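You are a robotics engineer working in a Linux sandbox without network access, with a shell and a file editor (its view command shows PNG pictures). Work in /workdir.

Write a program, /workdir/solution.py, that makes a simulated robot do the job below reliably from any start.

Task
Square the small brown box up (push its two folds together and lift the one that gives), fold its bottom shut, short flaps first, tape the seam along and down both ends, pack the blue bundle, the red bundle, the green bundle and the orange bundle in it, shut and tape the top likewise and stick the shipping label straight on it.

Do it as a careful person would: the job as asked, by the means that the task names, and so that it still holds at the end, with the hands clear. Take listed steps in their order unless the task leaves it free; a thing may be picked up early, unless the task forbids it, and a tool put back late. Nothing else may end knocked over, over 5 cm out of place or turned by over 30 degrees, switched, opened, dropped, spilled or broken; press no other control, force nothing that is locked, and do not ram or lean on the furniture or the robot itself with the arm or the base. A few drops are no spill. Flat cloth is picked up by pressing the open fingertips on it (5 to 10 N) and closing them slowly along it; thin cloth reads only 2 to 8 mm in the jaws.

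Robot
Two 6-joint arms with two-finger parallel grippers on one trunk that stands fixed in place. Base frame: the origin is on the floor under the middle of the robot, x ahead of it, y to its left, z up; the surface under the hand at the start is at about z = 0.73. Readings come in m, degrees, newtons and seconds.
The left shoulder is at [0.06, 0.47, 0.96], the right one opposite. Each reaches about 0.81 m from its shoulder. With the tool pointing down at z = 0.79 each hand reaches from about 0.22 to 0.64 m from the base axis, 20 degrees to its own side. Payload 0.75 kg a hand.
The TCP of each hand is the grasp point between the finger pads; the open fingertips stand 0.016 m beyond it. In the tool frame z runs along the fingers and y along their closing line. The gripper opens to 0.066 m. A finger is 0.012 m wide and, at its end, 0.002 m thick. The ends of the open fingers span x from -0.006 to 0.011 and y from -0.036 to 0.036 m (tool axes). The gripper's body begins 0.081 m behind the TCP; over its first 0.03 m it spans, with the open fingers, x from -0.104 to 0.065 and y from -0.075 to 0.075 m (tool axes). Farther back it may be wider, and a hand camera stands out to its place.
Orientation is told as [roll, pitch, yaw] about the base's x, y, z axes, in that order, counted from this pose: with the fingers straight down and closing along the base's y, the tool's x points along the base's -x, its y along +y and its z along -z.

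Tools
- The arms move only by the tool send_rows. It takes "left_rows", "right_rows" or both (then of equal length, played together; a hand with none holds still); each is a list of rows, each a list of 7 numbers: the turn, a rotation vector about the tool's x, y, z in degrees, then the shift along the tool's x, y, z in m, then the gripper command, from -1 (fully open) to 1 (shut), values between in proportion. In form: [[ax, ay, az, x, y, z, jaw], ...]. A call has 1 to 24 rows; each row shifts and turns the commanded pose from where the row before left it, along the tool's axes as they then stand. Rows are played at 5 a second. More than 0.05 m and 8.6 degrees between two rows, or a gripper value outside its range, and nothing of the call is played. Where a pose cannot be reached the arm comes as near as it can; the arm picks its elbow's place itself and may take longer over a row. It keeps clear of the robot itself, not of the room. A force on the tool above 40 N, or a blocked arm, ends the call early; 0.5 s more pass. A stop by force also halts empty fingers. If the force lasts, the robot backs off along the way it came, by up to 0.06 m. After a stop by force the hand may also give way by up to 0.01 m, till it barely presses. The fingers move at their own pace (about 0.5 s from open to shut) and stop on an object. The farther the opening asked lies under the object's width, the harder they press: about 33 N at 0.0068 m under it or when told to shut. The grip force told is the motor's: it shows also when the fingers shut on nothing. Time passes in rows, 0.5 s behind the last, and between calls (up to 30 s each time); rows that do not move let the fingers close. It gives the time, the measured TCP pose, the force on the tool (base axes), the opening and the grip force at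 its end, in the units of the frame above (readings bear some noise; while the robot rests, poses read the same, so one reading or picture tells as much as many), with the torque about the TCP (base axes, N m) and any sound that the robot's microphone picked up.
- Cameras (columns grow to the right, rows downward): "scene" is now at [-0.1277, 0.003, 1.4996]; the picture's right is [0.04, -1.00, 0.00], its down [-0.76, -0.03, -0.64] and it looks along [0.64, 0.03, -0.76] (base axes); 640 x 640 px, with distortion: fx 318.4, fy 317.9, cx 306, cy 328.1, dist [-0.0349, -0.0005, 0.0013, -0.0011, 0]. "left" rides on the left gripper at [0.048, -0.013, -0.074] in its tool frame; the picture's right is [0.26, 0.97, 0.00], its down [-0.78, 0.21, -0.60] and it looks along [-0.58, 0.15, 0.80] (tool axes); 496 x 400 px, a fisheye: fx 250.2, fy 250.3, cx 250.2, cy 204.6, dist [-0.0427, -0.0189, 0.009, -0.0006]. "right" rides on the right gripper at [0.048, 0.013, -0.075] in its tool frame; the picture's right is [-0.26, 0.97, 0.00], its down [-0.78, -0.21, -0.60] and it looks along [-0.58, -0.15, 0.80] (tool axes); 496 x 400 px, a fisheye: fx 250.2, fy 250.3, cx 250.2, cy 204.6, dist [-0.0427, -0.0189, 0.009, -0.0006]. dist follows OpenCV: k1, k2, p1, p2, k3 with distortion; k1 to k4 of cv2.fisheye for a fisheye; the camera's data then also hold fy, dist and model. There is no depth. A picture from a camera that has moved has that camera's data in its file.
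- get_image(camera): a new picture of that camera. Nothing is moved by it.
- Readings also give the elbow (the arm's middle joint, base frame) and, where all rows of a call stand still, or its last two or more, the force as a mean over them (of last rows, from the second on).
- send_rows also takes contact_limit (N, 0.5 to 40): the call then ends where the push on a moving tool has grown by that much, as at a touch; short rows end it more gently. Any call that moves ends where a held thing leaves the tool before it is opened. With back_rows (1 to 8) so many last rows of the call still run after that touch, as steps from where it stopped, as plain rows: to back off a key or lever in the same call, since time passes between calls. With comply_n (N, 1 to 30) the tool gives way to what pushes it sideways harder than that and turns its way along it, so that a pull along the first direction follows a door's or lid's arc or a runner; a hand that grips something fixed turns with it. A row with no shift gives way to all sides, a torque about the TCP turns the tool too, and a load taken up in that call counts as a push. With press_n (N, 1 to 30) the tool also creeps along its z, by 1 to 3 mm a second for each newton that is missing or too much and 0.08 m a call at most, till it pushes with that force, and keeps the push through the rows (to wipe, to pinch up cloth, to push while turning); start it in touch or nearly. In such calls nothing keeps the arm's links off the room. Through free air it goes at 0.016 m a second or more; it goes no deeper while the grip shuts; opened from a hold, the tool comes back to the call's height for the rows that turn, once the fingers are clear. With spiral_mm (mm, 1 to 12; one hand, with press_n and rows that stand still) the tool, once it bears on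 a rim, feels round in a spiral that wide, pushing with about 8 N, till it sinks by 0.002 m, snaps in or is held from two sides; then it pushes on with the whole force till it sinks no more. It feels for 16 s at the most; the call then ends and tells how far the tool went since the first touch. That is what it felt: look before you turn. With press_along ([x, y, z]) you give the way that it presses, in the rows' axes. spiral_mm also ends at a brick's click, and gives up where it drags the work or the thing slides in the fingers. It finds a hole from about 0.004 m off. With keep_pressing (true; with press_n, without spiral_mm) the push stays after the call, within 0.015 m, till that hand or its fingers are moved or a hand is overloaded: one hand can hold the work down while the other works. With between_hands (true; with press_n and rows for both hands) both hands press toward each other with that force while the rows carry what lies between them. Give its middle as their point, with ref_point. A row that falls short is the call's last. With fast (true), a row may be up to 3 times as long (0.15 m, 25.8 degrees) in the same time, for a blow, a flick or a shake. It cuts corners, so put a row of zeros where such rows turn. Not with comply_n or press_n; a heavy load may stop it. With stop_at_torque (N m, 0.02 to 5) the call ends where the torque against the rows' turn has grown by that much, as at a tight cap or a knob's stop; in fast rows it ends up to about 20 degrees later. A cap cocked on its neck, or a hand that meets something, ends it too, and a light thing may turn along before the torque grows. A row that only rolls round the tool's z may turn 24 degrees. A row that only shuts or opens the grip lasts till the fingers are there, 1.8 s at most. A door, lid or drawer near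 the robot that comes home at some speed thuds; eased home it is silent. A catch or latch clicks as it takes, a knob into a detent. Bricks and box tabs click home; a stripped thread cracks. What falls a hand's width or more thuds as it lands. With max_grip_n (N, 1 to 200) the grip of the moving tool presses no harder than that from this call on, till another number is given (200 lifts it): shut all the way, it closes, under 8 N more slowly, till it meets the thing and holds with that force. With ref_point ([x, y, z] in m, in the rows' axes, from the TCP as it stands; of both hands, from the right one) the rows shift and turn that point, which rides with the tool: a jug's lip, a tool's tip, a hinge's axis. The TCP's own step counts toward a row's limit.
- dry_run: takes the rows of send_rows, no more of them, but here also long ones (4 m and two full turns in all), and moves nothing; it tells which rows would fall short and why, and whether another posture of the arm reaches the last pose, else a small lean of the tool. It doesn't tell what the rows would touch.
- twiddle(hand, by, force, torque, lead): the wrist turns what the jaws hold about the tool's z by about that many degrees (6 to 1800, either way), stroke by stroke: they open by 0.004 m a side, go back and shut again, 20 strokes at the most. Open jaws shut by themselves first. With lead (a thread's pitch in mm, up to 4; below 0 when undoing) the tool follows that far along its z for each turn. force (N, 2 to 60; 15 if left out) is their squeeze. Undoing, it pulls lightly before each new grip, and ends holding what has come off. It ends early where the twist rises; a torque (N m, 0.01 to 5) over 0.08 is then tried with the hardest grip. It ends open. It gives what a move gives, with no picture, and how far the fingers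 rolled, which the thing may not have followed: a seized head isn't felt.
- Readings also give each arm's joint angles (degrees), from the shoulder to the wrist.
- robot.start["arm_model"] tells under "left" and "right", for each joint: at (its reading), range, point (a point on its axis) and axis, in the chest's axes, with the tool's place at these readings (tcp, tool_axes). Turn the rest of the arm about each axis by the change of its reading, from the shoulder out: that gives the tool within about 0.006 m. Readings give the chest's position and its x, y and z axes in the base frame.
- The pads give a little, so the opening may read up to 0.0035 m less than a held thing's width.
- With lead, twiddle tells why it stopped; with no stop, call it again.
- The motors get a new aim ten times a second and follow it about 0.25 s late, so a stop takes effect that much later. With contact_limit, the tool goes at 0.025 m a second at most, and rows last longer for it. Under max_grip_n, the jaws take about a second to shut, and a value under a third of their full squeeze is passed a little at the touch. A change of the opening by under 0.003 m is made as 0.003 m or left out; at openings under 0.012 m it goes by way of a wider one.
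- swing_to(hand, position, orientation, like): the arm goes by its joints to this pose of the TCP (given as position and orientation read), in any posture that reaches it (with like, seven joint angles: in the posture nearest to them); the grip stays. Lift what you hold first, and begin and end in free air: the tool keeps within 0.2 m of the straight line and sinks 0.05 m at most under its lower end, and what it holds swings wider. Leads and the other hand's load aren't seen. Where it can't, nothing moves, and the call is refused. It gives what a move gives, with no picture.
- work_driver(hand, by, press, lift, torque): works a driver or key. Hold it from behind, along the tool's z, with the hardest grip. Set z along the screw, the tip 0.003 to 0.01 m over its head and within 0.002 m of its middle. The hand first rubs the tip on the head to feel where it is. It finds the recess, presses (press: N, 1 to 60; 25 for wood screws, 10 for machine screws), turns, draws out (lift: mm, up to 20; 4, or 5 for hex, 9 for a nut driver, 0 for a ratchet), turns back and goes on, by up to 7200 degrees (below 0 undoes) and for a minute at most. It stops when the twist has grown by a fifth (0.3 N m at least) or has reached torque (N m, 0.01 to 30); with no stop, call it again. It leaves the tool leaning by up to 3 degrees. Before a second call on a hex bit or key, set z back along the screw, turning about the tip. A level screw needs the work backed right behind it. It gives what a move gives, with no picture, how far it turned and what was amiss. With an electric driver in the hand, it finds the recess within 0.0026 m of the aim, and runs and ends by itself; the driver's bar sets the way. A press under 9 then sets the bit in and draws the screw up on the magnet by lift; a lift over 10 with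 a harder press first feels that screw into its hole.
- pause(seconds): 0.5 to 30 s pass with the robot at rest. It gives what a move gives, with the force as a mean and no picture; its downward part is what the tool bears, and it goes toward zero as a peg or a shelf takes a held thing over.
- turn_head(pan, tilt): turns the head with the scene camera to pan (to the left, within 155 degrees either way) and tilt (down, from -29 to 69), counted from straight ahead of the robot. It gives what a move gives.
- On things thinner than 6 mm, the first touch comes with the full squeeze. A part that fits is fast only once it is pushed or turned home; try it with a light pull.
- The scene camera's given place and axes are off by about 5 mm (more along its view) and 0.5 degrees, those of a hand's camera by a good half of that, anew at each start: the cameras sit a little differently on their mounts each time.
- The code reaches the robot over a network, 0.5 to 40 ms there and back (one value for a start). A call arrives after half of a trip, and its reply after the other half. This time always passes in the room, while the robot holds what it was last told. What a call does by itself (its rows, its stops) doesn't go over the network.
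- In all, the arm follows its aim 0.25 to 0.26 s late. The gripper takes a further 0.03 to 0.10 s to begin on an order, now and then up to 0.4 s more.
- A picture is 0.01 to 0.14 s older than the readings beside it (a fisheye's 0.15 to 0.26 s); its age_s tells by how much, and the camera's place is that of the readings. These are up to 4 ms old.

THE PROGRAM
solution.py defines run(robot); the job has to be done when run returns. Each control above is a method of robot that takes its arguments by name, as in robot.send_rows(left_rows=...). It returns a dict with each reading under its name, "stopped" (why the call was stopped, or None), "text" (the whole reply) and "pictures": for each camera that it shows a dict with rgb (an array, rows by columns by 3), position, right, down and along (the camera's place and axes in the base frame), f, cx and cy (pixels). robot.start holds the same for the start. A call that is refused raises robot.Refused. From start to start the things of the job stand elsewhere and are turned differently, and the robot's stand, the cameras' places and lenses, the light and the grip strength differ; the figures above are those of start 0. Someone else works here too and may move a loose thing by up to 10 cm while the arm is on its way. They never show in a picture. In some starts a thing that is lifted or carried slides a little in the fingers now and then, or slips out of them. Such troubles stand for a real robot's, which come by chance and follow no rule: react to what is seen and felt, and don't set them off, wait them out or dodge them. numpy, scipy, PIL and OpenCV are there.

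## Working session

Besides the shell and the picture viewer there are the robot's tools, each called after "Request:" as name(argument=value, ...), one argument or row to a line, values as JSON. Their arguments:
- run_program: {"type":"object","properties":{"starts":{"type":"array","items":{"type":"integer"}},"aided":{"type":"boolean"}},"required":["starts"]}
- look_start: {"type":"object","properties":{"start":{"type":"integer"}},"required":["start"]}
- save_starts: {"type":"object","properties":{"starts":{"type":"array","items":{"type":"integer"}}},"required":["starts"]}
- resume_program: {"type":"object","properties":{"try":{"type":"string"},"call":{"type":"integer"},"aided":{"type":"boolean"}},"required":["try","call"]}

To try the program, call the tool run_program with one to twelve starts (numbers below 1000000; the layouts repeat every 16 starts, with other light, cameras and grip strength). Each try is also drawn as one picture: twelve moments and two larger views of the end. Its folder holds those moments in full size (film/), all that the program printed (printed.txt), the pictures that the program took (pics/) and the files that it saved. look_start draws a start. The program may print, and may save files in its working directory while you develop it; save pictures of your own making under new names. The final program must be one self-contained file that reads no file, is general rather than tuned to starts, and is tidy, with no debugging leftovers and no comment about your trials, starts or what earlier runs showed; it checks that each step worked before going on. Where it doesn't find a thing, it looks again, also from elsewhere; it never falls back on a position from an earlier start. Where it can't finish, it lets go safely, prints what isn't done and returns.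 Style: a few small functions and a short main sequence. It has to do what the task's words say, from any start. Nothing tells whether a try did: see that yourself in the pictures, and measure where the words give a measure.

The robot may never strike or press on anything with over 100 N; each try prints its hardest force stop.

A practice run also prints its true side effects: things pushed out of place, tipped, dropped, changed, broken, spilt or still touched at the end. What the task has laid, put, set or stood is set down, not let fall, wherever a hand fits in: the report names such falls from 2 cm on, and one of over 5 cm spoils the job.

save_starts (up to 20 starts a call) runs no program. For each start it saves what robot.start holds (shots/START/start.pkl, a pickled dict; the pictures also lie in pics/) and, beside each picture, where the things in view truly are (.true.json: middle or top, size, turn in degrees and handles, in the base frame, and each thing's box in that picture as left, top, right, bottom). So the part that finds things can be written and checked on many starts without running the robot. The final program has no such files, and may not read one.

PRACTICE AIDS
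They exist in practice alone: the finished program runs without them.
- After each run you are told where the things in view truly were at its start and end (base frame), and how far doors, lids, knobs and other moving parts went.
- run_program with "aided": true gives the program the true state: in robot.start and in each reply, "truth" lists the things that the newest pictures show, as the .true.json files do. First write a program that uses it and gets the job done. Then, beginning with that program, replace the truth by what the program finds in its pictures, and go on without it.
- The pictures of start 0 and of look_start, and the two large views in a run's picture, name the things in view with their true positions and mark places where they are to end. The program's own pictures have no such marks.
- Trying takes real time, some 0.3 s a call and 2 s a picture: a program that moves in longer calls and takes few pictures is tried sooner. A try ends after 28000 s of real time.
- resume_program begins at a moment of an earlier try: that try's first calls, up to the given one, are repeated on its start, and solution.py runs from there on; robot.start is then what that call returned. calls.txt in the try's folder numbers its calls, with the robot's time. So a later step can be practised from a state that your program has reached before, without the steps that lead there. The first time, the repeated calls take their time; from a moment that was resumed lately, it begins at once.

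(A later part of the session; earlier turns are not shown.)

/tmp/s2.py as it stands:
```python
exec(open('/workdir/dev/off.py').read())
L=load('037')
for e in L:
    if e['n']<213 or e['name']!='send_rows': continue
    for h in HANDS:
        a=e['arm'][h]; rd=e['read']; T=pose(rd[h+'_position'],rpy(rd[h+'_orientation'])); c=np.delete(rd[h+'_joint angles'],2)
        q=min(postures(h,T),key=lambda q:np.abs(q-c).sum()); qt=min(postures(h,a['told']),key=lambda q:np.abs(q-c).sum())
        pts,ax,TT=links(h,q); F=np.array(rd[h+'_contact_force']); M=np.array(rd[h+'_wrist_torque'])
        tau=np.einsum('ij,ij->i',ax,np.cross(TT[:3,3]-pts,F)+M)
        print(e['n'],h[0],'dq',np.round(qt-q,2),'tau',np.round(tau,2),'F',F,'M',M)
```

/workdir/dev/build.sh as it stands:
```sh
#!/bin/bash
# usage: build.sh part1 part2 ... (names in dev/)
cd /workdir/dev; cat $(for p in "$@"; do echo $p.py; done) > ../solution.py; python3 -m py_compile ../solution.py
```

```bash
cd /workdir; cat dev/s2.py
```

```text
TUBE = HINGE[LONG] + FLAP
STRAIGHT, FOLDED, SHUT = (0,) * 4, (90, 90, 53, 53), (90,) * 4


def resting(x, y, az, tilt, depth, lift=0.0):
    """The box on the table, its upper end tilted toward the robot; depth is from its middle to its lower end."""
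    t = np.radians(tilt)
    return pose([x, y, TABLE + lift + (HALF[1] + CARD) * abs(np.sin(t)) + depth * np.cos(t)], rot(Z, az) @ rot(X, -tilt))


def smooth(way):
    return [along(way, s) for s in np.arange(0, len(way) - 0.9, 1 / 3)]


def carry(rig, way, squeeze=0.0, weight=0.0, speed=0.1):
    """Takes the box, which both hands hold, through the poses of the way."""
    grips = {h: inv(way[0]) @ rig.goal(h) for h in HANDS}
    for A, B in zip(way, way[1:]):
        for h in HANDS:
            rig.arm[h].load = squeeze * SIDE[h] * B[:3, 0] + weight / 2 * Z * (B is not way[-1])
        slow = near(A, B, 0.02, 1)
        rig.move(speed=0.025 if slow else speed, **{h: [T @ grips[h] for T in smooth([A, B])[1:]] for h in HANDS})


def pinch(h, lean, turn=0):
    """The fingers on either face of a short flap, the hand leaning away from the robot by this much."""
    return pose([-SIDE[h] * (HALF[0] + CARD / 2), 0, 0.123], rot(X, lean) @ aim(-Z, x=Y) @ rot(Z, turn))


def stand_up_ways(T, goal):
    depth, y = goal[2, 3] - TABLE, max((T[1, 3] + goal[1, 3]) / 2, -0.05)
    half = resting(0.42, y, 90, 45, depth)
    first = [T, shifted(T, 0.01 * Z), resting(T[0, 3], y, 90, 68, depth, 0.01), shifted(half, 0.01 * Z), half]
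    second = [half, shifted(half, 0.01 * Z), resting(0.4, y, 90, 22, depth, 0.01),
              resting(goal[0, 3], y, (90 + heading(goal)) / 2, 0, depth, 0.012), shifted(goal, 0.012 * Z), goal]
    return first, second


def tip_up(rig, seen, goal):
    """Takes the lying box by its short flaps and stands it on its far end, with a new grip half way."""
    def planner(T):
        first, second = stand_up_ways(T, goal)
        return {h: easiest(h, ([T @ pinch(h, 52) @ pose(-0.06 * Z)] + [B @ pinch(h, 52) for B in first] + [B @ pinch(h, lean) for B in second + [shifted(goal, 0.03 * Z)]]
                               for lean in (-10, 0, 12, 24))) for h in HANDS}
    rig.grip(left=-1, right=-1)
    ways = reach_for_box(rig, seen, planner)
    first, second = stand_up_ways(seen.box.T, goal)
    expect(seen, T=goal, opening=90)
    expect(seen, T=resting(0.44, first[-1][1, 3], 90, 0, TUBE), opening=90)
    rig.move(speed=0.06, **{h: way[1] for h, way in ways.items()})
    rig.grip(left=1, right=1)
    carry(rig, first)
    for h, way in ways.items():
        rig.grip(**{h: 0.3})
        rig.move(**{h: way[len(first) + 1]})
        rig.grip(**{h: 1})
    carry(rig, second)
    rig.grip(left=0, right=0)
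    rise(rig, 0.045, *HANDS)
    locate(rig, seen)


def stand_up(rig, seen, goal, weight=0.0):
    """Gets the box to stand at the goal, an open end up."""
    if seen.box.T[2, 2] < 0.5:
        tip_up(rig, seen, goal)
        require(seen.box.T[2, 2] > 0.5, "the box does not stand")
    if not near(seen.box.T, goal, 0.02, 6):
        shift_open_box(rig, seen, goal, weight)
        require(near(seen.box.T, goal, 0.025, 8), "the box is not in its place")


def lifted_way(T, goal, lift):
    return [T] + [shifted(blend(T, goal, s), lift * Z) for s in (0, 0.5, 1)] + [goal]


def open_box_ways(T, goal):
    def course(G):
        return [T @ G @ pose(-0.05 * Z)] + [B @ G for B in lifted_way(T, goal, 0.008)]
    return {h: easiest(h, (course(pinch(h, lean, turn)) for lean in (0, 12, -12, 24, -24) for turn in (0, 180))) for h in HANDS}


def shift_open_box(rig, seen, goal, weight):
    """Takes the standing box by its short flaps and sets it down elsewhere."""
    rig.grip(left=-1, right=-1)
    ways = reach_for_box(rig, seen, lambda T: open_box_ways(T, goal))
    rig.move(speed=0.06, **{h: way[1] for h, way in ways.items()})
    rig.grip(left=1, right=1)
    for share in (0.5, 1):
        expect(seen, T=blend(seen.box.T, goal, share))
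    carry(rig, lifted_way(seen.box.T, goal, 0.008), weight=weight, speed=0.08)
    rig.grip(left=0, right=0)
    rise(rig, 0.045, *HANDS)
    locate(rig, seen)


def hook(h, spot, lean, flip, aside):
    """The outer finger's pad on an end wall, the inner finger beyond that wall's edge."""
    n = -SIDE[h] * X
    return tip(n * (HALF[0] + CARD) + [0, *spot], rot(X, aside) @ aim(leaning(n, lean), y=n * flip), flip * 0.033)


def squeeze_ways(way, choices):
    def course(h, G):
        beside = shifted(G, -0.02 * SIDE[h] * X)
        return [shifted(way[0] @ beside, 0.06 * Z), way[0] @ beside] + [B @ G for B in way] + [way[-1] @ beside, shifted(way[-1] @ beside, 0.08 * Z)]
    return {h: easiest(h, (course(h, G) for G in choices(h))) for h in HANDS}


def squeeze_along(rig, seen, route, choices, force):
    """Holds the box between the hands by its end walls and takes it along the route that begins where it stands."""
    rig.grip(left=-1, right=-1)
    ways = reach_for_box(rig, seen, lambda T: squeeze_ways(route(T), choices))
    way = route(seen.box.T)
    rig.move(**{h: w[1] for h, w in ways.items()})
    rig.settle(*HANDS)
    rig.move(speed=0.03, **{h: w[2] for h, w in ways.items()})
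    carry(rig, way[:1] + way, force)
    rig.relax(*HANDS)
    rig.move(speed=0.04, **{h: w[-2] for h, w in ways.items()})
    rig.move(**{h: w[-1] for h, w in ways.items()})
    locate(rig, seen)


def sliding_hooks(h):
    return (hook(h, (0, LID - 0.022), 32, flip, aside) for aside in (0, -12, 12, -24) for flip in (1, -1))


def tipping_hooks(h):
    return (hook(h, (0.058, 0.02), 54, flip, -55) for flip in (-SIDE[h], SIDE[h]))


def tipping_way(T):
    way = [resting(T[0, 3] + (0.45 - T[0, 3]) * s, T[1, 3], heading(T), -90 * s, TUBE, 0.015) for s in np.linspace(0, 1, 4)]
    return [T] + way + [shifted(way[-1], -0.015 * Z)]


def lay_down(rig, seen):
    """Slides the box before the robot and lays it on its side, the taped end away from the robot."""
    goal = resting(0.4, -0.01, 90, 0, TUBE)
    if seen.box.T[2, 2] > 0.5 and not near(seen.box.T, goal, 0.03, 10):
        for share in (0.5, 1):
            expect(seen, T=blend(seen.box.T, goal, share))
        squeeze_along(rig, seen, lambda T: lifted_way(T, goal, 0.004), sliding_hooks, 7)
        require(near(seen.box.T, goal, 0.03, 10), "the box is not in its place")
    if seen.box.T[2, 2] > 0.5:
        expect(seen, T=tipping_way(seen.box.T)[-1] @ pose(R=rot(X, 180)), upper=STRAIGHT, lower=SHUT)
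        squeeze_along(rig, seen, tipping_way, tipping_hooks, 10)
        require(seen.box.T[2, 2] < 0.5, "the box still stands")


FLAP_MOMENT = (0.29, 0.42)
OVER_FOLD = [(a, lean, 0.043, out) for a, lean, out in ((-8, 20, 0.062), (5, 25, 0.062), (12, 25, 0.062), (20, 28, 0.062), (30, 30, 0.062), (45, 33, 0.06),
                                                        (65, 35, 0.056), (90, 33, 0.05), (110, 24, 0.047), (125, 15, 0.045), (140, 9, 0.043), (155, 4, 0.042))]
SHORT_FOLD = [(a, lean, 0.034, 0.062) for a, lean in ((-10, 20), (5, 22), (12, 24), (20, 26), (30, 28), (45, 32), (62, 36))] + [
    (75, 36, 0.025, 0.056), (86, 36, 0.016, 0.052), (98, 36, 0.012, 0.05)]
SPAN_FOLD = [(a, lean, 0.066, 0.062) for a, lean in ((-10, 20), (5, 22), (12, 24), (20, 25), (30, 25), (45, 22), (62, 16), (75, 12), (86, 9), (95, 7))]
LONG_FOLD = [(a, lean, 0.034, 0.06) for a, lean in ((-10, 15), (3, 20), (10, 23), (18, 26), (28, 28), (38, 32), (50, 36), (62, 40))] + [
    (70, 40, 0.025, 0.056), (80, 38, 0.016, 0.052), (88, 36, 0.012, 0.05), (97, 36, 0.012, 0.05)]


def asides(along_hinge=0.0):
    return [(flip, aside, along_hinge) for aside in (0, 10, -10, 20, -20, 30, -30) for flip in (1, -1)]


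class Fold:
    """A hand's way of folding an upper flap in with its outer finger's pad.

    Each step tells the flap's angle, the hand's lean, its opening and how far from the hinge it presses; each choice
    tells which finger does it, how far the hand leans aside and where along the hinge it is."""

    def __init__(self, kind, side, steps, choices, yaw=0.0):
        self.kind, self.side, self.steps, self.choices, self.yaw = kind, side, steps, choices, yaw

    def pose(self, angle, lean, opening, out, flip, aside, along_hinge):
        n = self.side * np.eye(3)[self.kind]
        hinge = n * (HALF[self.kind] + CARD / 2) + Z * HINGE[self.kind] + along_hinge * np.cross(Z, n)
        R = rot(Z, self.yaw) @ rot(n, aside) @ aim(leaning(n, lean), y=n * flip)
        return tip(hinge + out * -leaning(-n, angle) - CARD / 2 * leaning(n, 90 - angle), R, flip * opening / 2)

    def plan(self, h, T):
        ways = ([T @ self.pose(*step, *choice) for step in self.steps] for choice in self.choices)
        self.way, self.out = easiest(h, ([shifted(way[0], 0.04 * Z)] + way for way in ways)), self.side * T[:3, self.kind]
        return self.way


def begin_folds(rig, seen, **folds):
    rig.grip(**{h: jaw_for(fold.steps[0][2]) for h, fold in folds.items()})
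    reach_for_box(rig, seen, lambda T: {h: fold.plan(h, T) for h, fold in folds.items()})


def push_flaps(rig, stages, **folds):
    """Takes the flaps through these steps of their folds."""
    for i in stages:
        for h, fold in folds.items():
            angle, _, opening, out = fold.steps[i]
            rig.arm[h].jaw = jaw_for(opening)
            rig.arm[h].load = FLAP_MOMENT[fold.kind] / out * np.clip(angle / 15, 0, 1) * leaning(fold.out, 90 - angle)
        rig.move(speed=0.05, **{h: fold.way[i + 1] for h, fold in folds.items()})
        require(all(near(rig.pose(h), rig.goal(h), 0.03, 10) for h in folds), "a flap is stuck")
        if angle < 80:
            rig.insist(*folds, gain=0.5)


def let_flaps_set(rig, seen):
    """Keeps the long flaps down till their creases have given."""
    seen.taped = False
    expect(seen, upper=FOLDED)
    rig.call("pause", seconds=15)
    rise(rig, 0.08, *HANDS)
    require(locate(rig, seen).upper.min() > 35, "a flap has stayed open")


def shut_bottom(rig, seen):
    """Bends the short flaps far into the empty box, so that they stay down, and folds the long ones over them."""
    if seen.box.upper[2:].max() < 15:
        folds = {h: Fold(SHORT, -SIDE[h], OVER_FOLD, [(1, -14, -0.012), (-1, 14, 0.012)]) for h in HANDS}
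        begin_folds(rig, seen, **folds)
        seen.box = seen.box.but(upper=(92, 92, 0, 0))
        push_flaps(rig, range(len(OVER_FOLD)), **folds)
        rig.call("pause", seconds=20)
        rig.relax(*HANDS)
        rig.move(speed=0.08, **{h: fold.way[-2:6:-1] for h, fold in folds.items()})
        locate(rig, seen)
    folds = {h: Fold(LONG, SIDE[h], LONG_FOLD, asides()) for h in HANDS}
    begin_folds(rig, seen, **folds)
    push_flaps(rig, range(len(LONG_FOLD)), **folds)
    let_flaps_set(rig, seen)


SPANNER = Fold(SHORT, -1, SPAN_FOLD, [(1, 0, -0.03)], 11)


def span(rig, T):
    """Slides the open right hand along the seam till it has a fingertip on each short flap."""
    R, arm = rot(Z, SPANNER.yaw) @ aim(-Z, y=-X), rig.arm["right"]
    level_hand = tip([0, 0.035, HINGE[SHORT] - 0.007], R)
    leant = tip(at(level_hand, [0.003, 0.033, 0.016]) + 0.002 * Z, rot(Y, -7) @ R, 0.033)
    arm.trim, arm.load = np.zeros(6), 3 * T[:3, 0] - 4.5 * Z
    for _ in range(4):
        rig.move(speed=0.02, right=T @ leant)
        miss = (rig.pose("right") - rig.goal("right"))[:3, 3] @ T[:3, 0]
        if abs(miss) < 0.002:
            break
        arm.load = arm.load - np.clip(miss / 0.003, -2, 2) * T[:3, 0]
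    arm.load = -9 * Z
    rig.move(speed=0.02, right=T @ level_hand)


def shut_top(rig, seen):
    """The right hand keeps both short flaps down while the far long flap goes over them; then the near one follows."""
    folds = {"left": Fold(SHORT, 1, SHORT_FOLD, [(1, 0, -0.04)]), "right": SPANNER}
    begin_folds(rig, seen, **folds)
    push_flaps(rig, range(len(SHORT_FOLD)), **folds)
    span(rig, seen.box.T)
    folds = {"left": Fold(LONG, -1, LONG_FOLD, [(1, -15, 0.07)]), "right": Fold(LONG, 1, LONG_FOLD, asides(0.05))}
    for h, fold in folds.items():
        rise(rig, 0.1, h)
        rig.arm[h].jaw = jaw_for(LONG_FOLD[0][2])
        rig.enter(h, fold.plan(h, seen.box.T))
        push_flaps(rig, range(8), **{h: fold})
    push_flaps(rig, range(8, len(LONG_FOLD)), **folds)
    let_flaps_set(rig, seen)


ROLLER = np.array([0.140, -0.050, 0])
GUN_GRIP = pose([-0.046, -0.017, -0.004], rot(Y, -45) @ rot(Z, 180) @ DOWN)
GUN_HELD = pose([0.039, -0.021, 0.038], aim([0.782, 0, -0.623], y=-Y))
APPROACH = [(-0.17, 0.07, 15), (-0.17, -0.01, -10), (-0.15, -0.055, -10)]
STROKE = [(-0.128, -0.054, -10, 9, 0, 0.008), (-0.128, -0.01, -10, 9, 0, 0.04), (-0.128, -0.008, -10, 0, 0, 0.004), (-0.128, 0.017, -8, 0, 0, 0.04),
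          (-0.104, 0.017, -8, 0, 0, 0.04), (-0.104, 0.0115, -8, 1, -9, 0.01), (0.0, 0.0115, -8, 1, -9, 0.04),
          (0.05, 0.0115, 15, 1, -9, 0.04), (0.103, 0.0115, 45, 1, -9, 0.04), (0.105, 0.016, 48, 0, 0, 0.01), (0.13, 0.016, 54, 0, 0, 0.04),
          (0.13, -0.008, 60, 0, 0, 0.04), (0.128, -0.008, 60, -9, 0, 0.004), (0.128, -0.028, 66, -9, -1, 0.04),
          (0.128, -0.055, 66, -9, -1, 0.04), (0.128, -0.055, 58, -9, -1, 0.04), (0.132, -0.055, 50, -9, -1, 0.04), (0.138, -0.055, 42, -5, 0, 0.04),
          (0.15, -0.055, 40, 0, 0, 0.04), (0.17, -0.045, 40, 0, 0, 0.04), (0.17, 0.04, 25, 0, 0, 0.04)]


def gun_at(T, x, z, tilt):
    """The gun with its roller over the seam, x from the middle and z over the lid, leaning ahead by tilt."""
    R = rot(Y, tilt) @ np.column_stack([-Z, -X, Y])
    return T @ pose([x, 0, LID + z] - R @ ROLLER, R)


def gun_way(gun, grip):
    """The right hand's way down to the lying gun; it comes in nearly level, to keep the wrist bent."""
    def way(turn):
        T = gun @ pose(grip[:3, 3], rot(Z, turn) @ grip[:3, :3])
        return [pose(T[:3, 3] + height * Z, rot(gun[:3, 1], -pitch) @ T[:3, :3]) for height, pitch in ((0.21, 30), (0.08, 0), (0, 0))]
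    return easiest("right", map(way, (0, 3, -3, 6, -6)), 4)


def take_gun(rig, seen):
    """Picks the gun up; tells its pose in the hand."""
    rig.grip(right=-1)
    for _ in range(3):
        way = gun_way(seen.gun, GUN_GRIP)
        rig.enter("right", way)
        rig.move(right=way[1])
        gun, share = find_gun(look(rig, "right", "scene"), seen.gun)
        print('   hover gun', round(share, 2))
        if share > 0.35 and near(gun, seen.gun, 0.015, 6):
            T, seen.gun = shifted(way[2], at(gun, GUN_GRIP[:3, 3]) - way[2][:3, 3]), gun
            rig.move(speed=0.06, right=T)
            rig.settle("right")
            rig.grip(right=1)
            require(0.015 < rig.opening("right") < 0.026, "the tape gun was missed")
            rig.arm["right"].load, rig.arm["right"].home = 4 * Z, gun_way(gun, inv(GUN_HELD))
            rig.move(speed=0.05, right=shifted(T, 0.09 * Z))
            return gun_in_hand(rig, seen)
        park(rig, "right")
        seen.gun = seek(rig, "tape gun", find_gun, right=SURVEY)
    raise Failed("the tape gun does not stay in its place")


def gun_in_hand(rig, seen):
    """The gun's pose in the right hand, from its red parts."""
    def held(p):
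        return pose([p[0], 0, p[1]], rot(Y, p[2])) @ GUN_HELD @ pose(GUN_GRIP[:3, 3], rot(Z, p[3])) @ pose(p[4] * Y - GUN_GRIP[:3, 3])
    views, T = look(rig, "right", "scene"), rig.pose("right")
    p, share = fit(lambda p: placed(T @ held(p), HANDLE + HUB), np.zeros(5), [0.006, 0.006, 5, 3, 0.001], views, "red", (30, 20, 10, 5, 3))
    print('gun', rig.n, np.round(p*[1e3,1e3,1,1,1e3],1), round(share,2))
    rig.arm["right"].held, rig.arm["right"].home = at(held(p), rim(GUN)), gun_way(seen.gun, inv(held(p)))
    return held(p)


def astride_way(T):
    return [T @ tip([0.085, 0, LID + z], aim(leaning(X, 25), x=X)) for z in (0.08, -0.002)]


def beside_way(T):
    def way(flip, aside):
        R = rot(Y, aside) @ aim(leaning(-Y, 27), y=flip * Y)
        return [T @ tip([x, -0.07, LID + z], R) for x, z in ((0.085, 0.04), (0.05, 0.02), (0.05, 0))]
    return easiest("left", (way(flip, aside) for aside in (10, 15, 20) for flip in (-1, 1)))


def stroke_way(T, held):
    return [gun_at(T, *p[:3]) @ inv(held) for p in APPROACH + STROKE[3::2]]


def taping_place(seen, depth):
    """Where the box stands best for the gun: both ends in reach, well on the table and clear of the label's feeder."""
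    def room(T):
        way, taken = stroke_way(T, GUN_HELD), [(pose(), HALF + CARD)]
        if depth < TUBE:
            way.append(shifted(T @ SPANNER.pose(*SPAN_FOLD[0], *SPANNER.choices[0]), 0.04 * Z))
            taken.append((pose(-0.15 * X), [0.04, 0.03]))
        wrists = np.array([at(G, -HAND_LENGTH * Z) for G in way])
        return min(0.604 - np.linalg.norm(wrists - shoulder("right"), axis=1).max(), wrists[:, 0].min() + 0.075,
                   0.67 - np.linalg.norm((T[:3, 3] - shoulder("left"))[:2]), at(T, HALF[0] * X)[0] - seen.table[0], spacing(feeder, placed(T, taken)))
    feeder = rim(placed(seen.label, FEEDER))
    return max((resting(*p, 0, depth) for p in corners(np.arange(0.34, 0.43, 0.01), np.arange(-0.09, 0.01, 0.01), range(139, 156, 3))), key=room)


def roll(rig, T, held, points):
    """Leads the roller through these points; tells whether tape was heard to come off the roll."""
    rig.heard = ""
    for x, z, tilt, ahead, up, speed in points:
        rig.arm["right"].load = T[:3, :3] @ [ahead, 0, up]
        rig.move(speed=speed, spin=20, right=gun_at(T, x, z, tilt) @ inv(held))
    return "rip" in rig.heard


def tape_seam(rig, seen):
    """Runs the gun up one end, along the seam and down the other end, while the left hand keeps the flaps shut."""
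    if seen.taped and seen.box.upper.min() > 75:
        return
    held = take_gun(rig, seen)
    rig.grip(left=-1)
    ways = reach_for_box(rig, seen, lambda T: {"right": stroke_way(T, held), "left": astride_way(T)})
    T, held = seen.box.T, gun_in_hand(rig, seen)
    expect(seen, upper=SHUT)
    rig.arm["left"].load = -12 * Z
    rig.move(speed=0.05, left=ways["left"][1])
    rig.move(speed=0.06, right=stroke_way(T, held)[1:len(APPROACH)])
    rig.settle("right")
    laid = [roll(rig, T, held, STROKE[:2]), roll(rig, T, held, STROKE[2:7])]
    rise(rig, 0.05, "left")
    rig.arm["left"].jaw = 0.8
    rig.move(speed=0.06, left=beside_way(T))
    rig.arm["left"].load = -14 * Z
    rig.move(left=rig.goal("left"))
    laid += [roll(rig, T, held, STROKE[7:12]), roll(rig, T, held, STROKE[12:])]
    print('   laid', laid, rig.heard)
    seen.taped = all(laid)
    rise(rig, 0.06, "left")
    park(rig, "left")
    rig.move(right=gun_at(T, 0.0, 0.08, 10) @ inv(held))
    gun_in_hand(rig, seen)
    put_back(rig, "right")
    require(locate(rig, seen).upper.min() > 75 and seen.taped, "the tape has not taken all along")


FLOOR = CARD / 2 - HINGE[SHORT]
SLOTS = ((-0.074, 15), (-0.052, 11), (0.074, -15), (0.008, 0))


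def in_box(T, x, z, lean=0.0, yaw=0.0):
    """A bundle across the box, the middle of its foot at x, its lowest edge z over the floor, its top leaning to the left."""
    R = rot(Y, lean) @ rot(Z, 90 + yaw)
    return T @ pose([x, 0, FLOOR + z + BUNDLE[1] / 2 * abs(np.sin(np.radians(lean)))] + R @ [0, 0, BUNDLE[2] / 2], R)


def stow_way(T, grip, x, lean):
    """In between the flaps slantwise, then across and down into its place."""
    def way(yaw):
        poses = [(0.01, 0.21, 0, yaw), (0.01, 0.15, 0, yaw), (0.01, 0.145, 0, 0), (0.01, 0.11, 0, 0)]
        poses += [(0.01 + 0.35 * x, 0.012, 0.4 * lean, 0), (x, 0.008, lean, 0), (x, -0.003, lean, 0)]
        return [in_box(T, *p) @ grip for p in poses]
    return easiest("left", map(way, (-50, 50)))


def bundle_in_hand(rig, colour):
    """How the left hand holds a bundle, from the outline of its cover."""
    def bundle(p):
        return pose([p[0], 0, p[1]], rot(Y, p[2])) @ inv(BUNDLE_GRIP)
    views, T = look(rig, "scene"), rig.pose("left")
    side = np.sign(at(BUNDLE_GRIP @ inv(T), views[0].T[:3, 3])[1])
    cover = [(pose([0, side * 0.0155, 0]), BUNDLE * [0.5, 0.01, 0.48])]
    p, share = fit(lambda p: placed(T @ bundle(p), cover), np.zeros(3), [0.006, 0.006, 8], views, colour, (12, 8, 5, 3, 2))
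    print('   in hand', colour, np.round(p*[1e3,1e3,1],1), round(share,2))
    return inv(bundle(p)) if share > 0.5 else BUNDLE_GRIP


def pack(rig, seen, colour, slot):
    """Stands a bundle in the box; a far one is first brought nearer, so that it can be taken squarely."""
    if colour not in seen.bundles:
        return
    if abs(grasp_way(seen.bundles[colour])[1][2, 1]) > 0.05:
        move_aside(rig, seen, colour, [(level(seen.box.T), [0.2, 0.17])])
    take_bundle(rig, seen, colour)
    rig.arm["left"].load = 2.5 * Z
    rig.move(speed=0.08, left=rig.arm["left"].home[0])
    reach_for_box(rig, seen, lambda T: {"left": stow_way(T, BUNDLE_GRIP, *slot)})
    grip = note_bundle(rig, seen.bundles[colour], bundle_in_hand(rig, colour))
    require(near(grip, BUNDLE_GRIP, 0.02, 12), "the bundle has slid in the fingers")
    for T in stow_way(seen.box.T, grip, *slot):
        rig.move(speed=0.06, left=T)
        require(near(rig.pose("left"), T, 0.018, 6), "the bundle does not go in")
    del seen.bundles[colour]
    release(rig, "left")
    rise(rig, 0.09, "left")
    look(rig, "left")
    locate(rig, seen)


LABEL_Y = 0.042


def label_way(label):
    """The right hand's way on to the label's free end, and off the feeder with it."""
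    def way(flip):
        T = label @ tip([0.014 - 0.057, 0, -0.003], aim(leaning(-X, 70), x=flip * Y))
        return [shifted(T, label[:3, :3] @ d) for d in ([-0.04, 0, 0.01], [0, 0, 0], [-0.03, 0, 0.015], [-0.06, 0, 0.03], [-0.09, 0, 0.06], [-0.09, 0, 0.15])]
    return easiest("right", map(way, (1, -1)))


def laying_way(T, flip):
    """The right hand lowers the label on the lid, its far end first."""
    def hold(chord):
        R = aim(leaning(-X, 60), x=flip * Y)
        end = [0.057, LABEL_Y, LID + 0.003] + rot(Y, chord) @ [-0.113, 0, 0]
        return T @ tip(end + 0.014 * R[:, 2] + 0.007 * (1 - chord / 40) * Z, R)
    return [shifted(hold(40), 0.03 * Z)] + [hold(chord) for chord in (40, 30, 20, 10, 5)]


def dab_way(T, x, y, R):
    return [T @ tip([x, LABEL_Y + y, LID + z], R) for z in (0.03, 0)]


def stick_label(rig, seen):
    rig.grip(left=1, right=jaw_for(0.024))
    for _ in range(4):
        rig.enter("right", label_way(seen.label))
        label, share = find_label(look(rig, "scene", "right"), seen.label)
        print('   hover label', round(share, 2))
        if share > 0.35 and near(label, seen.label, 0.012, 5):
            break
        park(rig, "right")
        seen.label = seek(rig, "label", find_label, right=SURVEY)
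    way = label_way(seen.label)
    rig.settle("right")
    rig.move(speed=0.04, right=way[1])
    rig.settle("right")
    rig.grip(right=1)
    rig.move(speed=0.04, right=way[2:])
    rig.arm["right"].held = corners(0, (-0.04, 0.04), 0.12)
    flip = np.sign(way[1][:3, 0] @ seen.label[:3, 1])
    way = reach_for_box(rig, seen, lambda T: {"right": laying_way(T, flip)})["right"]
    look(rig, "right")
    for T in way[1:]:
        rig.move(speed=0.04, right=T)
        rig.settle("right", tries=1)
    T, rig.arm["right"].held = seen.box.T, np.zeros((0, 3))
    press = dab_way(T, 0.03, 0, aim(leaning(X, 25), x=X))
    rig.enter("left", press)
    rig.settle("left")
    rig.arm["left"].load = -8 * Z
    rig.move(speed=0.04, left=press[1])
    rig.grip(right=jaw_for(0.008))
    rig.move(speed=0.03, right=shifted(way[-1], 0.004 * Z - 0.04 * T[:3, 0]))
    rise(rig, 0.08, *HANDS)
    park(rig, "left")
    rig.grip(right=1)
    R = inv(T)[:3, :3] @ easiest("right", (dab_way(T, 0, 0, aim(leaning(-X, 8), x=flip * Y)) for flip in (1, -1)))[0][:3, :3]
    rig.enter("right", dab_way(T, 0, 0, R))
    for x, y in ((0, 0), (-0.025, 0), (-0.047, -0.022), (-0.047, 0.022), (0, 0.025), (0.047, 0.022), (0.047, -0.022), (0, -0.025)):
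        above, on = dab_way(T, x, y, R)
        rig.move(right=above)
        rig.arm["right"].load = -8 * Z
        rig.move(speed=0.05, right=on)
        rise(rig, 0.02, "right")
    locate(rig, seen)
```

```bash
cd /workdir; cat dev/main.py dev/devtools.py dev/t3.py; cat dev/ed.py
```

```text
def let_go(rig):
    """Frees the hands, sets down what one of them still carries, and parks them."""
    carrying = [h for h in HANDS if rig.arm[h].home and rig.opening(h) > 0.01]
    for h in HANDS:
        if h not in carrying and not near(rig.goal(h), rig.arm[h].true(PARKED), 0.01, 5):
            release(rig, h)
            park(rig, h)
    for h in carrying:
        put_back(rig, h)
        park(rig, h)


def attempt(rig, seen, step, *details):
    """Does a step; after trouble it lets go, looks at the box anew and tries again."""
    for again in range(4):
        try:
            if again:
                let_go(rig)
                locate(rig, seen)
            step(rig, seen, *details)
            return True
        except (Failed, rig.robot.Refused) as trouble:
            print(f"Trouble in {step.__name__}: {trouble}", rig.n)
    return False


def stand_for_tape(rig, seen, depth, weight):
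    stand_up(rig, seen, taping_place(seen, depth), weight)


JOB = [("find the things", take_bearings),
       ("square the box up", square_up),
       ("stand it bottom up", stand_for_tape, TUBE, 0),
       ("fold its bottom shut", shut_bottom),
       ("tape its bottom", tape_seam),
       ("lay it down", lay_down),
       ("stand it on its bottom", stand_up, resting(0.36, 0.03, 90, 0, LID)),
       *((f"pack the {colour} bundle", pack, colour, slot) for colour, slot in zip(COLOURS, SLOTS)),
       ("turn it for the tape", stand_for_tape, LID, 10),
       ("fold its top shut", shut_top),
       ("tape its top", tape_seam),
       ("stick the label on", stick_label)]


def work(rig, seen, job):
    for i, (_, *step) in enumerate(job):
        if not attempt(rig, seen, *step):
            print("Not done:", "; ".join(name for name, *_ in job[i:]))
            with suppress(Failed, rig.robot.Refused):
                let_go(rig)
            return
    print("All done.")

import pickle, os, time, sys, builtins, glob, traceback
np.set_printoptions(precision=4, suppress=True, linewidth=200)
def print(*a):
    with open('out.txt', 'a') as f: builtins.print(*a, file=f)
_call, _play = Rig.call, Rig.play
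def _dump(self):
    e = getattr(self, '_entry', None)
    if e is None: return
    e['arm'] = {h: dict(self.arm[h].__dict__) for h in HANDS}
    e['mount'] = dict(self.mount)
    with open('log.pkl', 'ab') as f: pickle.dump(e, f)
    self._entry = None
def _pack(seen):
    f = lambda v: dict(BOX=1,T=v.T,opening=v.opening,upper=v.upper,lower=v.lower) if isinstance(v, Box) else [f(x) for x in v] if isinstance(v, list) else v
    return None if seen is None else {k: f(v) for k, v in seen.__dict__.items()}
def _unpack(d):
    f = lambda v: Box(v['T'],v['opening'],v['upper'],v['lower']) if isinstance(v, dict) and 'BOX' in v else [f(x) for x in v] if isinstance(v, list) else v
    return None if d is None else SimpleNamespace(**{'likely': [], 'taped': False, **{k: f(v) for k, v in d.items()}})
def _logged(self, name, **args):
    _dump(self)
    f, stack, seen = sys._getframe(1), [], None
    while f and f.f_code.co_name not in ('run', 'attempt'):
        stack.append(f.f_code.co_name); seen = f.f_locals.get('seen', seen); f = f.f_back
    try: reply = _call(self, name, **args)
    except self.robot.Refused as x:
        print('   REFUSED', getattr(self, 'n', 0), name, str(x)[:120]); raise
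    self.n = getattr(self, 'n', 0) + 1
    seen = seen or (f and f.f_locals.get('seen'))
    e = dict(n=self.n, name=name, args=args, read={k: v for k, v in self.read.items() if k not in ('pictures', 'arm_model')}, stack=stack[::-1], seen=pickle.dumps(_pack(seen)))
    if name == 'get_image': e['pic'] = reply['pictures'][args['camera']]; e['camera'] = args['camera']
    self._entry = e
    where = '/'.join(stack[::-1][:3])
    if reply['stopped']: print('   STOP', self.n, where, reply['stopped'][:80])
    for l in reply.get('text', '').split('\n'):
        if 'heard' in l and not ('rip' in l and 'snap' not in l and 'thud' not in l): print('   SOUND', self.n, where, l[:60])
        if 'out of reach' in l or 'leant' in l or 'slid' in l: print('   NOTE', self.n, where, l.replace('approached as far as the arm can','')[:130])
    if not ((reply['stopped'] or 'out of reach' in reply['text']) and name == 'send_rows'): _dump(self)
    return reply
def _played(self, *a, **k):
    try: return _play(self, *a, **k)
    finally: _dump(self)
Rig.call, Rig.play = _logged, _played
def resume(robot, run=None, n=None):
    "restores the state of the try that was resumed; finds the call by the robot's time if n is not given"
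    r = Rig(robot); start = os.getcwd().split('_start')[-1]
    path = f'/workdir/runs/{run}_start{start}/log.pkl' if os.path.exists(f'/workdir/runs/{run}_start{start}/log.pkl') else glob.glob(f'/workdir/runs/{run}*/log.pkl')[0]
    f = open(path, 'rb')
    while True:
        e = pickle.load(f)
        with open('log.pkl', 'ab') as g: pickle.dump({k: v for k, v in e.items() if k != 'pic'}, g)
        if e['n'] == n: break
    for h in HANDS: r.arm[h].__dict__.update(e['arm'][h]); r.arm[h].told_jaw=r.arm[h].jaw; r.arm[h].lead=(r.arm[h].load,r.arm[h].trim)
    r.mount = e['mount']; r.n = n
    r.read = {**e['read'], **robot.start}
    print('RESUMED', n)
    return r, _unpack(pickle.loads(e['seen']))
def guarded(f):
    def run(robot):
        try: f(robot)
        except Exception as x: print('EXC', repr(x)[:200], '<-', ' '.join(f"{t.name}:{t.lineno}" for t in traceback.extract_tb(x.__traceback__)[1:]))
    return run
def inspect(rig, seen):
    T = seen.box.T
    rig.grip(left=-1, right=-1)
    for h, s, back in (('left', 1, 0.16), ('right', -1, 0.13)):
        target = at(T, [s * 0.113, 0, 0.02])
        cands = []
        for lean in (55, 45, 35):
          for az in (0, 20, -20, 40, -40, 60):
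            d = T[:3, :3] @ rot(Z, az * s) @ (s * X)
            z = leaning(d, lean)
            cands += [[pose(target - back * z, aim(z, x=Z) @ rot(Y, 10))]]
        way = easiest(h, cands, 5)
        try:
            rig.enter(h, way); look(rig, h); park(rig, h)
        except Failed as x: print('inspect', x)
@guarded
def run(robot):
    work(Rig(robot), SimpleNamespace(box=Box(lying(0.43, -0.05), 2), likely=[], bundles={}), JOB)
def edit(p, *pairs):
    s=open('/workdir/dev/'+p).read()
    for a,b in pairs:
        assert s.count(a)==1,(p,s.count(a),a)
        s=s.replace(a,b)
    open('/workdir/dev/'+p,'w').write(s)
def redef(p, name, text):
    "replaces a top-level def/class by text"
    import re
    s=open('/workdir/dev/'+p).read()
    m=re.search(r'^(def|class) '+name+r'\b.*?(?=^\S|\Z)', s, re.S|re.M); assert m,name
    s=s[:m.start()]+(text.strip('\n')+('\n\n\n' if m.end()<len(s) else '\n') if text.strip() else '')+s[m.end():]
    open('/workdir/dev/'+p,'w').write(s)
```

```bash
cd /workdir
dev/build.sh base motion vision find s1 s2 main devtools t3; df -h /workdir | tail -1; du -sh runs
```

```text
/dev/vda        252G  4.7G   77G   6% /
3.0G	runs
```

Request:
run_program(
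  starts=[17,18,20,22],
  aided=true,
)

```text
start 17: the program ran to its end; ended at 1090 s after 917 calls; force stops 0; side effects: none; picture: runs/078_start17/film.png
truly, at the start (base frame, m): blue bundle middle [0.309, 0.308, 0.78], turned 121.0 degrees; small brown box inside top [0.391, 0.022, 0.816], turned -90.0 degrees; red bundle middle [0.416, 0.26, 0.78], turned -91.0 degrees; green bundle middle [0.501, 0.26, 0.78], turned -89.0 degrees; orange bundle middle [0.61, 0.306, 0.78], turned 31.0 degrees; shipping label middle [0.521, -0.34, 0.805], turned -90.0 degrees; small brown box back bottom flap middle [0.343, -0.142, 0.741], turned to 0.0 degrees (shut 90.0, open 0.0); small brown box front bottom flap middle [0.343, 0.022, 0.732], turned to 0.0 degrees (shut 90.0, open 0.0); small brown box left bottom flap middle [0.347, 0.05, 0.739], turned to 0.0 degrees (shut 90.0, open 0.0); small brown box back wall middle [0.446, -0.142, 0.741], turned to 178.0 degrees (shut 90.0, open 0.0); small brown box left wall middle [0.446, 0.05, 0.739], turned to 2.0 degrees (shut 90.0, open 0.0); small brown box back top flap middle [0.549, -0.142, 0.741], turned to 0.0 degrees (shut 90.0, open 0.0); small brown box front top flap middle [0.549, 0.022, 0.732], turned to 0.0 degrees (shut 90.0, open 0.0); small brown box left top flap middle [0.545, 0.05, 0.739], turned to 0.0 degrees (shut 90.0, open 0.0); label feeder middle [0.547, -0.34, 0.767], turned -90.0 degrees; leaflet middle [0.735, -0.06, 0.863], turned -90.0 degrees
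truly, at the end (base frame, m): small brown box middle [0.437, 0.005, 0.792], turned -33.0 degrees; blue bundle middle [0.465, -0.119, 0.787], turned -123.0 degrees; red bundle middle [0.432, -0.094, 0.787], turned -121.0 degrees; green bundle middle [0.334, -0.03, 0.787], turned -124.0 degrees; orange bundle middle [0.391, -0.068, 0.783], turned 61.0 degrees; shipping label middle [0.382, -0.098, 0.855], turned 57.0 degrees; red tape gun middle [0.443, -0.496, 0.759], turned 8.0 degrees; label feeder middle [0.547, -0.34, 0.767], turned -90.0 degrees; small brown box back top flap middle [0.372, -0.103, 0.853], turned to 90.2 degrees (shut 90.0, open 0.0); small brown box back wall middle [0.349, -0.138, 0.792], turned to 91.6 degrees (shut 90.0, open 0.0); small brown box right top flap middle [0.451, -0.105, 0.849], turned to 89.9 degrees (shut 90.0, open 0.0); small brown box right wall middle [0.487, -0.128, 0.792], turned to 88.4 degrees (shut 90.0, open 0.0)
truly, parts that move: small brown box back bottom flap turns from 90 (shut) to 0 (open) degrees: 0 at the start, -2.1 to 90.5 on the way, 90 at the end; small brown box front bottom flap turns from 90 (shut) to 0 (open) degrees: 0 at the start, -1.9 to 90.5 on the way, 90 at the end; small brown box left bottom flap turns from 90 (shut) to 0 (open) degrees: 0 at the start, -0.2 to 152.1 on the way, 89.7 at the end; small brown box back wall turns from 90 (shut) to 0 (open) degrees: 178 at the start, 45 to 178 on the way, 91.6 at the end; small brown box left wall turns from 90 (shut) to 0 (open) degrees: 2 at the start, 2 to 135 on the way, 88.4 at the end; small brown box back top flap turns from 90 (shut) to 0 (open) degrees: 0 at the start, -0.5 to 90.3 on the way, 90.2 at the end; small brown box front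 top flap turns from 90 (shut) to 0 (open) degrees: 0 at the start, 0 to 90.3 on the way, 90.2 at the end; small brown box left top flap turns from 90 (shut) to 0 (open) degrees: 0 at the start, -0.8 to 99.2 on the way, 89.9 at the end

start 18: the program ran to its end; ended at 1159 s after 945 calls; force stops 0; side effects: none; picture: runs/078_start18/film.png
truly, at the start (base frame, m): small brown box middle [0.446, 0.023, 0.732], turned -90.0 degrees; blue bundle middle [0.331, 0.26, 0.78], turned -88.0 degrees; small brown box inside top [0.391, 0.023, 0.816], turned -90.0 degrees; red bundle middle [0.433, 0.305, 0.78], turned 116.0 degrees; green bundle middle [0.531, 0.269, 0.78], turned -101.0 degrees; orange bundle middle [0.657, 0.312, 0.78], turned -161.0 degrees; shipping label middle [0.521, -0.34, 0.805], turned -90.0 degrees; small brown box left bottom flap middle [0.347, 0.05, 0.739], turned to 0.0 degrees (shut 90.0, open 0.0); small brown box front bottom flap middle [0.343, 0.023, 0.732], turned to 0.0 degrees (shut 90.0, open 0.0); small brown box back bottom flap middle [0.343, -0.142, 0.741], turned to 0.0 degrees (shut 90.0, open 0.0); small brown box left wall middle [0.446, 0.05, 0.739], turned to 2.0 degrees (shut 90.0, open 0.0); small brown box back wall middle [0.446, -0.142, 0.741], turned to 178.0 degrees (shut 90.0, open 0.0); small brown box left top flap middle [0.545, 0.05, 0.739], turned to 0.0 degrees (shut 90.0, open 0.0); small brown box front top flap middle [0.549, 0.023, 0.732], turned to 0.0 degrees (shut 90.0, open 0.0); small brown box back top flap middle [0.549, -0.142, 0.741], turned to 0.0 degrees (shut 90.0, open 0.0)
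truly, at the end (base frame, m): small brown box middle [0.436, 0.006, 0.792], turned -33.0 degrees; blue bundle middle [0.465, -0.11, 0.787], turned -123.0 degrees; red bundle middle [0.433, -0.089, 0.787], turned -123.0 degrees; green bundle middle [0.333, -0.026, 0.787], turned 57.0 degrees; orange bundle middle [0.386, -0.059, 0.785], turned -122.0 degrees; shipping label middle [0.367, -0.099, 0.855], turned 57.0 degrees; red tape gun middle [0.445, -0.502, 0.759], turned 8.0 degrees; label feeder middle [0.547, -0.34, 0.767], turned -90.0 degrees; small brown box back top flap middle [0.368, -0.101, 0.853], turned to 90.1 degrees (shut 90.0, open 0.0); small brown box back wall middle [0.346, -0.136, 0.792], turned to 90.4 degrees (shut 90.0, open 0.0); small brown box right top flap middle [0.45, -0.103, 0.849], turned to 89.8 degrees (shut 90.0, open 0.0); small brown box right wall middle [0.485, -0.126, 0.792], turned to 89.6 degrees (shut 90.0, open 0.0)
truly, parts that move: small brown box left bottom flap turns from 90 (shut) to 0 (open) degrees: 0 at the start, -1.3 to 152 on the way, 89.7 at the end; small brown box front bottom flap turns from 90 (shut) to 0 (open) degrees: 0 at the start, 0 to 90.6 on the way, 90 at the end; small brown box back bottom flap turns from 90 (shut) to 0 (open) degrees: 0 at the start, 0 to 90.6 on the way, 90 at the end; small brown box left wall turns from 90 (shut) to 0 (open) degrees: 2 at the start, 2 to 135 on the way, 89.6 at the end; small brown box back wall turns from 90 (shut) to 0 (open) degrees: 178 at the start, 45 to 178 on the way, 90.4 at the end; small brown box left top flap turns from 90 (shut) to 0 (open) degrees: 0 at the start, -0.7 to 99.6 on the way, 89.8 at the end; small brown box front top flap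 turns from 90 (shut) to 0 (open) degrees: 0 at the start, 0 to 90.3 on the way, 90.1 at the end; small brown box back top flap turns from 90 (shut) to 0 (open) degrees: 0 at the start, -0.7 to 90.3 on the way, 90.1 at the end

start 20: the program ran to its end; ended at 1128 s after 948 calls; force stops 0; side effects: none; picture: runs/078_start20/film.png
truly, at the start (base frame, m): small brown box middle [0.422, 0.032, 0.732], turned -90.0 degrees; blue bundle middle [0.298, 0.221, 0.78], turned -96.0 degrees; small brown box inside top [0.368, 0.032, 0.816], turned -90.0 degrees; red bundle middle [0.424, 0.239, 0.78], turned 94.0 degrees; green bundle middle [0.554, 0.274, 0.78], turned 75.0 degrees; orange bundle middle [0.662, 0.271, 0.78], turned 96.0 degrees; shipping label middle [0.48, -0.323, 0.805], turned -99.0 degrees; small brown box back bottom flap middle [0.319, -0.133, 0.741], turned to 0.0 degrees (shut 90.0, open 0.0); small brown box back wall middle [0.422, -0.133, 0.741], turned to 178.0 degrees (shut 90.0, open 0.0); small brown box front bottom flap middle [0.32, 0.032, 0.732], turned to 0.0 degrees (shut 90.0, open 0.0); small brown box left bottom flap middle [0.324, 0.06, 0.739], turned to 0.0 degrees (shut 90.0, open 0.0); small brown box left wall middle [0.422, 0.06, 0.739], turned to 2.0 degrees (shut 90.0, open 0.0); small brown box back top flap middle [0.525, -0.133, 0.741], turned to 0.0 degrees (shut 90.0, open 0.0); small brown box front top flap middle [0.525, 0.032, 0.732], turned to 0.0 degrees (shut 90.0, open 0.0); small brown box left top flap middle [0.521, 0.059, 0.739], turned to 0.0 degrees (shut 90.0, open 0.0); label feeder middle [0.506, -0.328, 0.767], turned -99.0 degrees
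truly, at the end (base frame, m): small brown box middle [0.442, 0.001, 0.792], turned -35.0 degrees; blue bundle middle [0.47, -0.119, 0.787], turned -125.0 degrees; red bundle middle [0.439, -0.099, 0.787], turned 55.0 degrees; green bundle middle [0.339, -0.027, 0.787], turned 56.0 degrees; orange bundle middle [0.394, -0.068, 0.785], turned -125.0 degrees; shipping label middle [0.373, -0.109, 0.855], turned 55.0 degrees; red tape gun middle [0.427, -0.517, 0.759], turned 15.0 degrees; label feeder middle [0.506, -0.327, 0.767], turned -99.0 degrees; small brown box back top flap middle [0.374, -0.107, 0.853], turned to 90.3 degrees (shut 90.0, open 0.0); small brown box back wall middle [0.351, -0.141, 0.792], turned to 92.1 degrees (shut 90.0, open 0.0); small brown box right top flap middle [0.453, -0.111, 0.849], turned to 90.0 degrees (shut 90.0, open 0.0); small brown box right wall middle [0.488, -0.134, 0.792], turned to 87.9 degrees (shut 90.0, open 0.0)
truly, parts that move: small brown box back bottom flap turns from 90 (shut) to 0 (open) degrees: 0 at the start, 0 to 90.4 on the way, 90 at the end; small brown box back wall turns from 90 (shut) to 0 (open) degrees: 178 at the start, 45 to 178 on the way, 92.1 at the end; small brown box front bottom flap turns from 90 (shut) to 0 (open) degrees: 0 at the start, 0 to 90.4 on the way, 90 at the end; small brown box left bottom flap turns from 90 (shut) to 0 (open) degrees: 0 at the start, -2.1 to 150.2 on the way, 89.7 at the end; small brown box left wall turns from 90 (shut) to 0 (open) degrees: 2 at the start, 2 to 135 on the way, 87.9 at the end; small brown box back top flap turns from 90 (shut) to 0 (open) degrees: 0 at the start, -0.7 to 90.3 on the way, 90.3 at the end; small brown box front top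 flap turns from 90 (shut) to 0 (open) degrees: 0 at the start, 0 to 90.3 on the way, 90.2 at the end; small brown box left top flap turns from 90 (shut) to 0 (open) degrees: 0 at the start, -2.1 to 99.5 on the way, 90 at the end

start 22: the program ran to its end; ended at 1163 s after 930 calls; force stops 0; side effects: none; picture: runs/078_start22/film.png
truly, at the start (base frame, m): small brown box middle [0.446, 0.072, 0.732], turned -90.0 degrees; blue bundle middle [0.312, 0.346, 0.78], turned 113.0 degrees; small brown box inside top [0.391, 0.072, 0.816], turned -90.0 degrees; red bundle middle [0.409, 0.339, 0.78], turned 91.0 degrees; green bundle middle [0.501, 0.31, 0.78], turned -89.0 degrees; orange bundle middle [0.611, 0.317, 0.78], turned -138.0 degrees; shipping label middle [0.521, -0.29, 0.805], turned -90.0 degrees; small brown box back bottom flap middle [0.343, -0.092, 0.741], turned to 0.0 degrees (shut 90.0, open 0.0); small brown box front bottom flap middle [0.343, 0.072, 0.732], turned to 0.0 degrees (shut 90.0, open 0.0); small brown box left bottom flap middle [0.347, 0.1, 0.739], turned to 0.0 degrees (shut 90.0, open 0.0); small brown box back wall middle [0.446, -0.092, 0.741], turned to 178.0 degrees (shut 90.0, open 0.0); small brown box left wall middle [0.446, 0.1, 0.739], turned to 2.0 degrees (shut 90.0, open 0.0); small brown box back top flap middle [0.549, -0.092, 0.741], turned to 0.0 degrees (shut 90.0, open 0.0); small brown box front top flap middle [0.549, 0.072, 0.732], turned to 0.0 degrees (shut 90.0, open 0.0); small brown box left top flap middle [0.545, 0.1, 0.739], turned to 0.0 degrees (shut 90.0, open 0.0); label feeder middle [0.547, -0.29, 0.767], turned -90.0 degrees
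truly, at the end (base frame, m): small brown box middle [0.378, 0.051, 0.792], turned -42.0 degrees; blue bundle middle [0.389, -0.073, 0.787], turned -131.0 degrees; red bundle middle [0.361, -0.046, 0.787], turned 49.0 degrees; green bundle middle [0.273, 0.039, 0.787], turned -132.0 degrees; orange bundle middle [0.322, -0.009, 0.785], turned -132.0 degrees; shipping label middle [0.521, -0.29, 0.805], turned -90.0 degrees; red tape gun middle [0.424, -0.468, 0.759], turned 4.0 degrees; label feeder middle [0.547, -0.29, 0.767], turned -90.0 degrees; small brown box right wall middle [0.406, -0.089, 0.792], turned to 88.0 degrees (shut 90.0, open 0.0); small brown box back wall middle [0.269, -0.078, 0.792], turned to 92.0 degrees (shut 90.0, open 0.0); small brown box right bottom flap middle [0.374, -0.062, 0.735], turned to 89.7 degrees (shut 90.0, open 0.0); small brown box right top flap middle [0.374, -0.062, 0.849], turned to 89.7 degrees (shut 90.0, open 0.0); small brown box back bottom flap middle [0.297, -0.047, 0.732], turned to 90.0 degrees (shut 90.0, open 0.0)
truly, parts that move: small brown box back bottom flap turns from 90 (shut) to 0 (open) degrees: 0 at the start, 0 to 90.4 on the way, 90 at the end; small brown box front bottom flap turns from 90 (shut) to 0 (open) degrees: 0 at the start, 0 to 90.3 on the way, 90 at the end; small brown box left bottom flap turns from 90 (shut) to 0 (open) degrees: 0 at the start, -1.3 to 150.4 on the way, 89.7 at the end; small brown box back wall turns from 90 (shut) to 0 (open) degrees: 178 at the start, 45 to 178 on the way, 92 at the end; small brown box left wall turns from 90 (shut) to 0 (open) degrees: 2 at the start, 2 to 135 on the way, 88 at the end; small brown box back top flap turns from 90 (shut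) to 0 (open) degrees: 0 at the start, -1.6 to 90.3 on the way, 89.9 at the end; small brown box front top flap turns from 90 (shut) to 0 (open) degrees: 0 at the start, 0 to 90.3 on the way, 89.9 at the end; small brown box left top flap turns from 90 (shut) to 0 (open) degrees: 0 at the start, -0.9 to 98.3 on the way, 89.7 at the end
```

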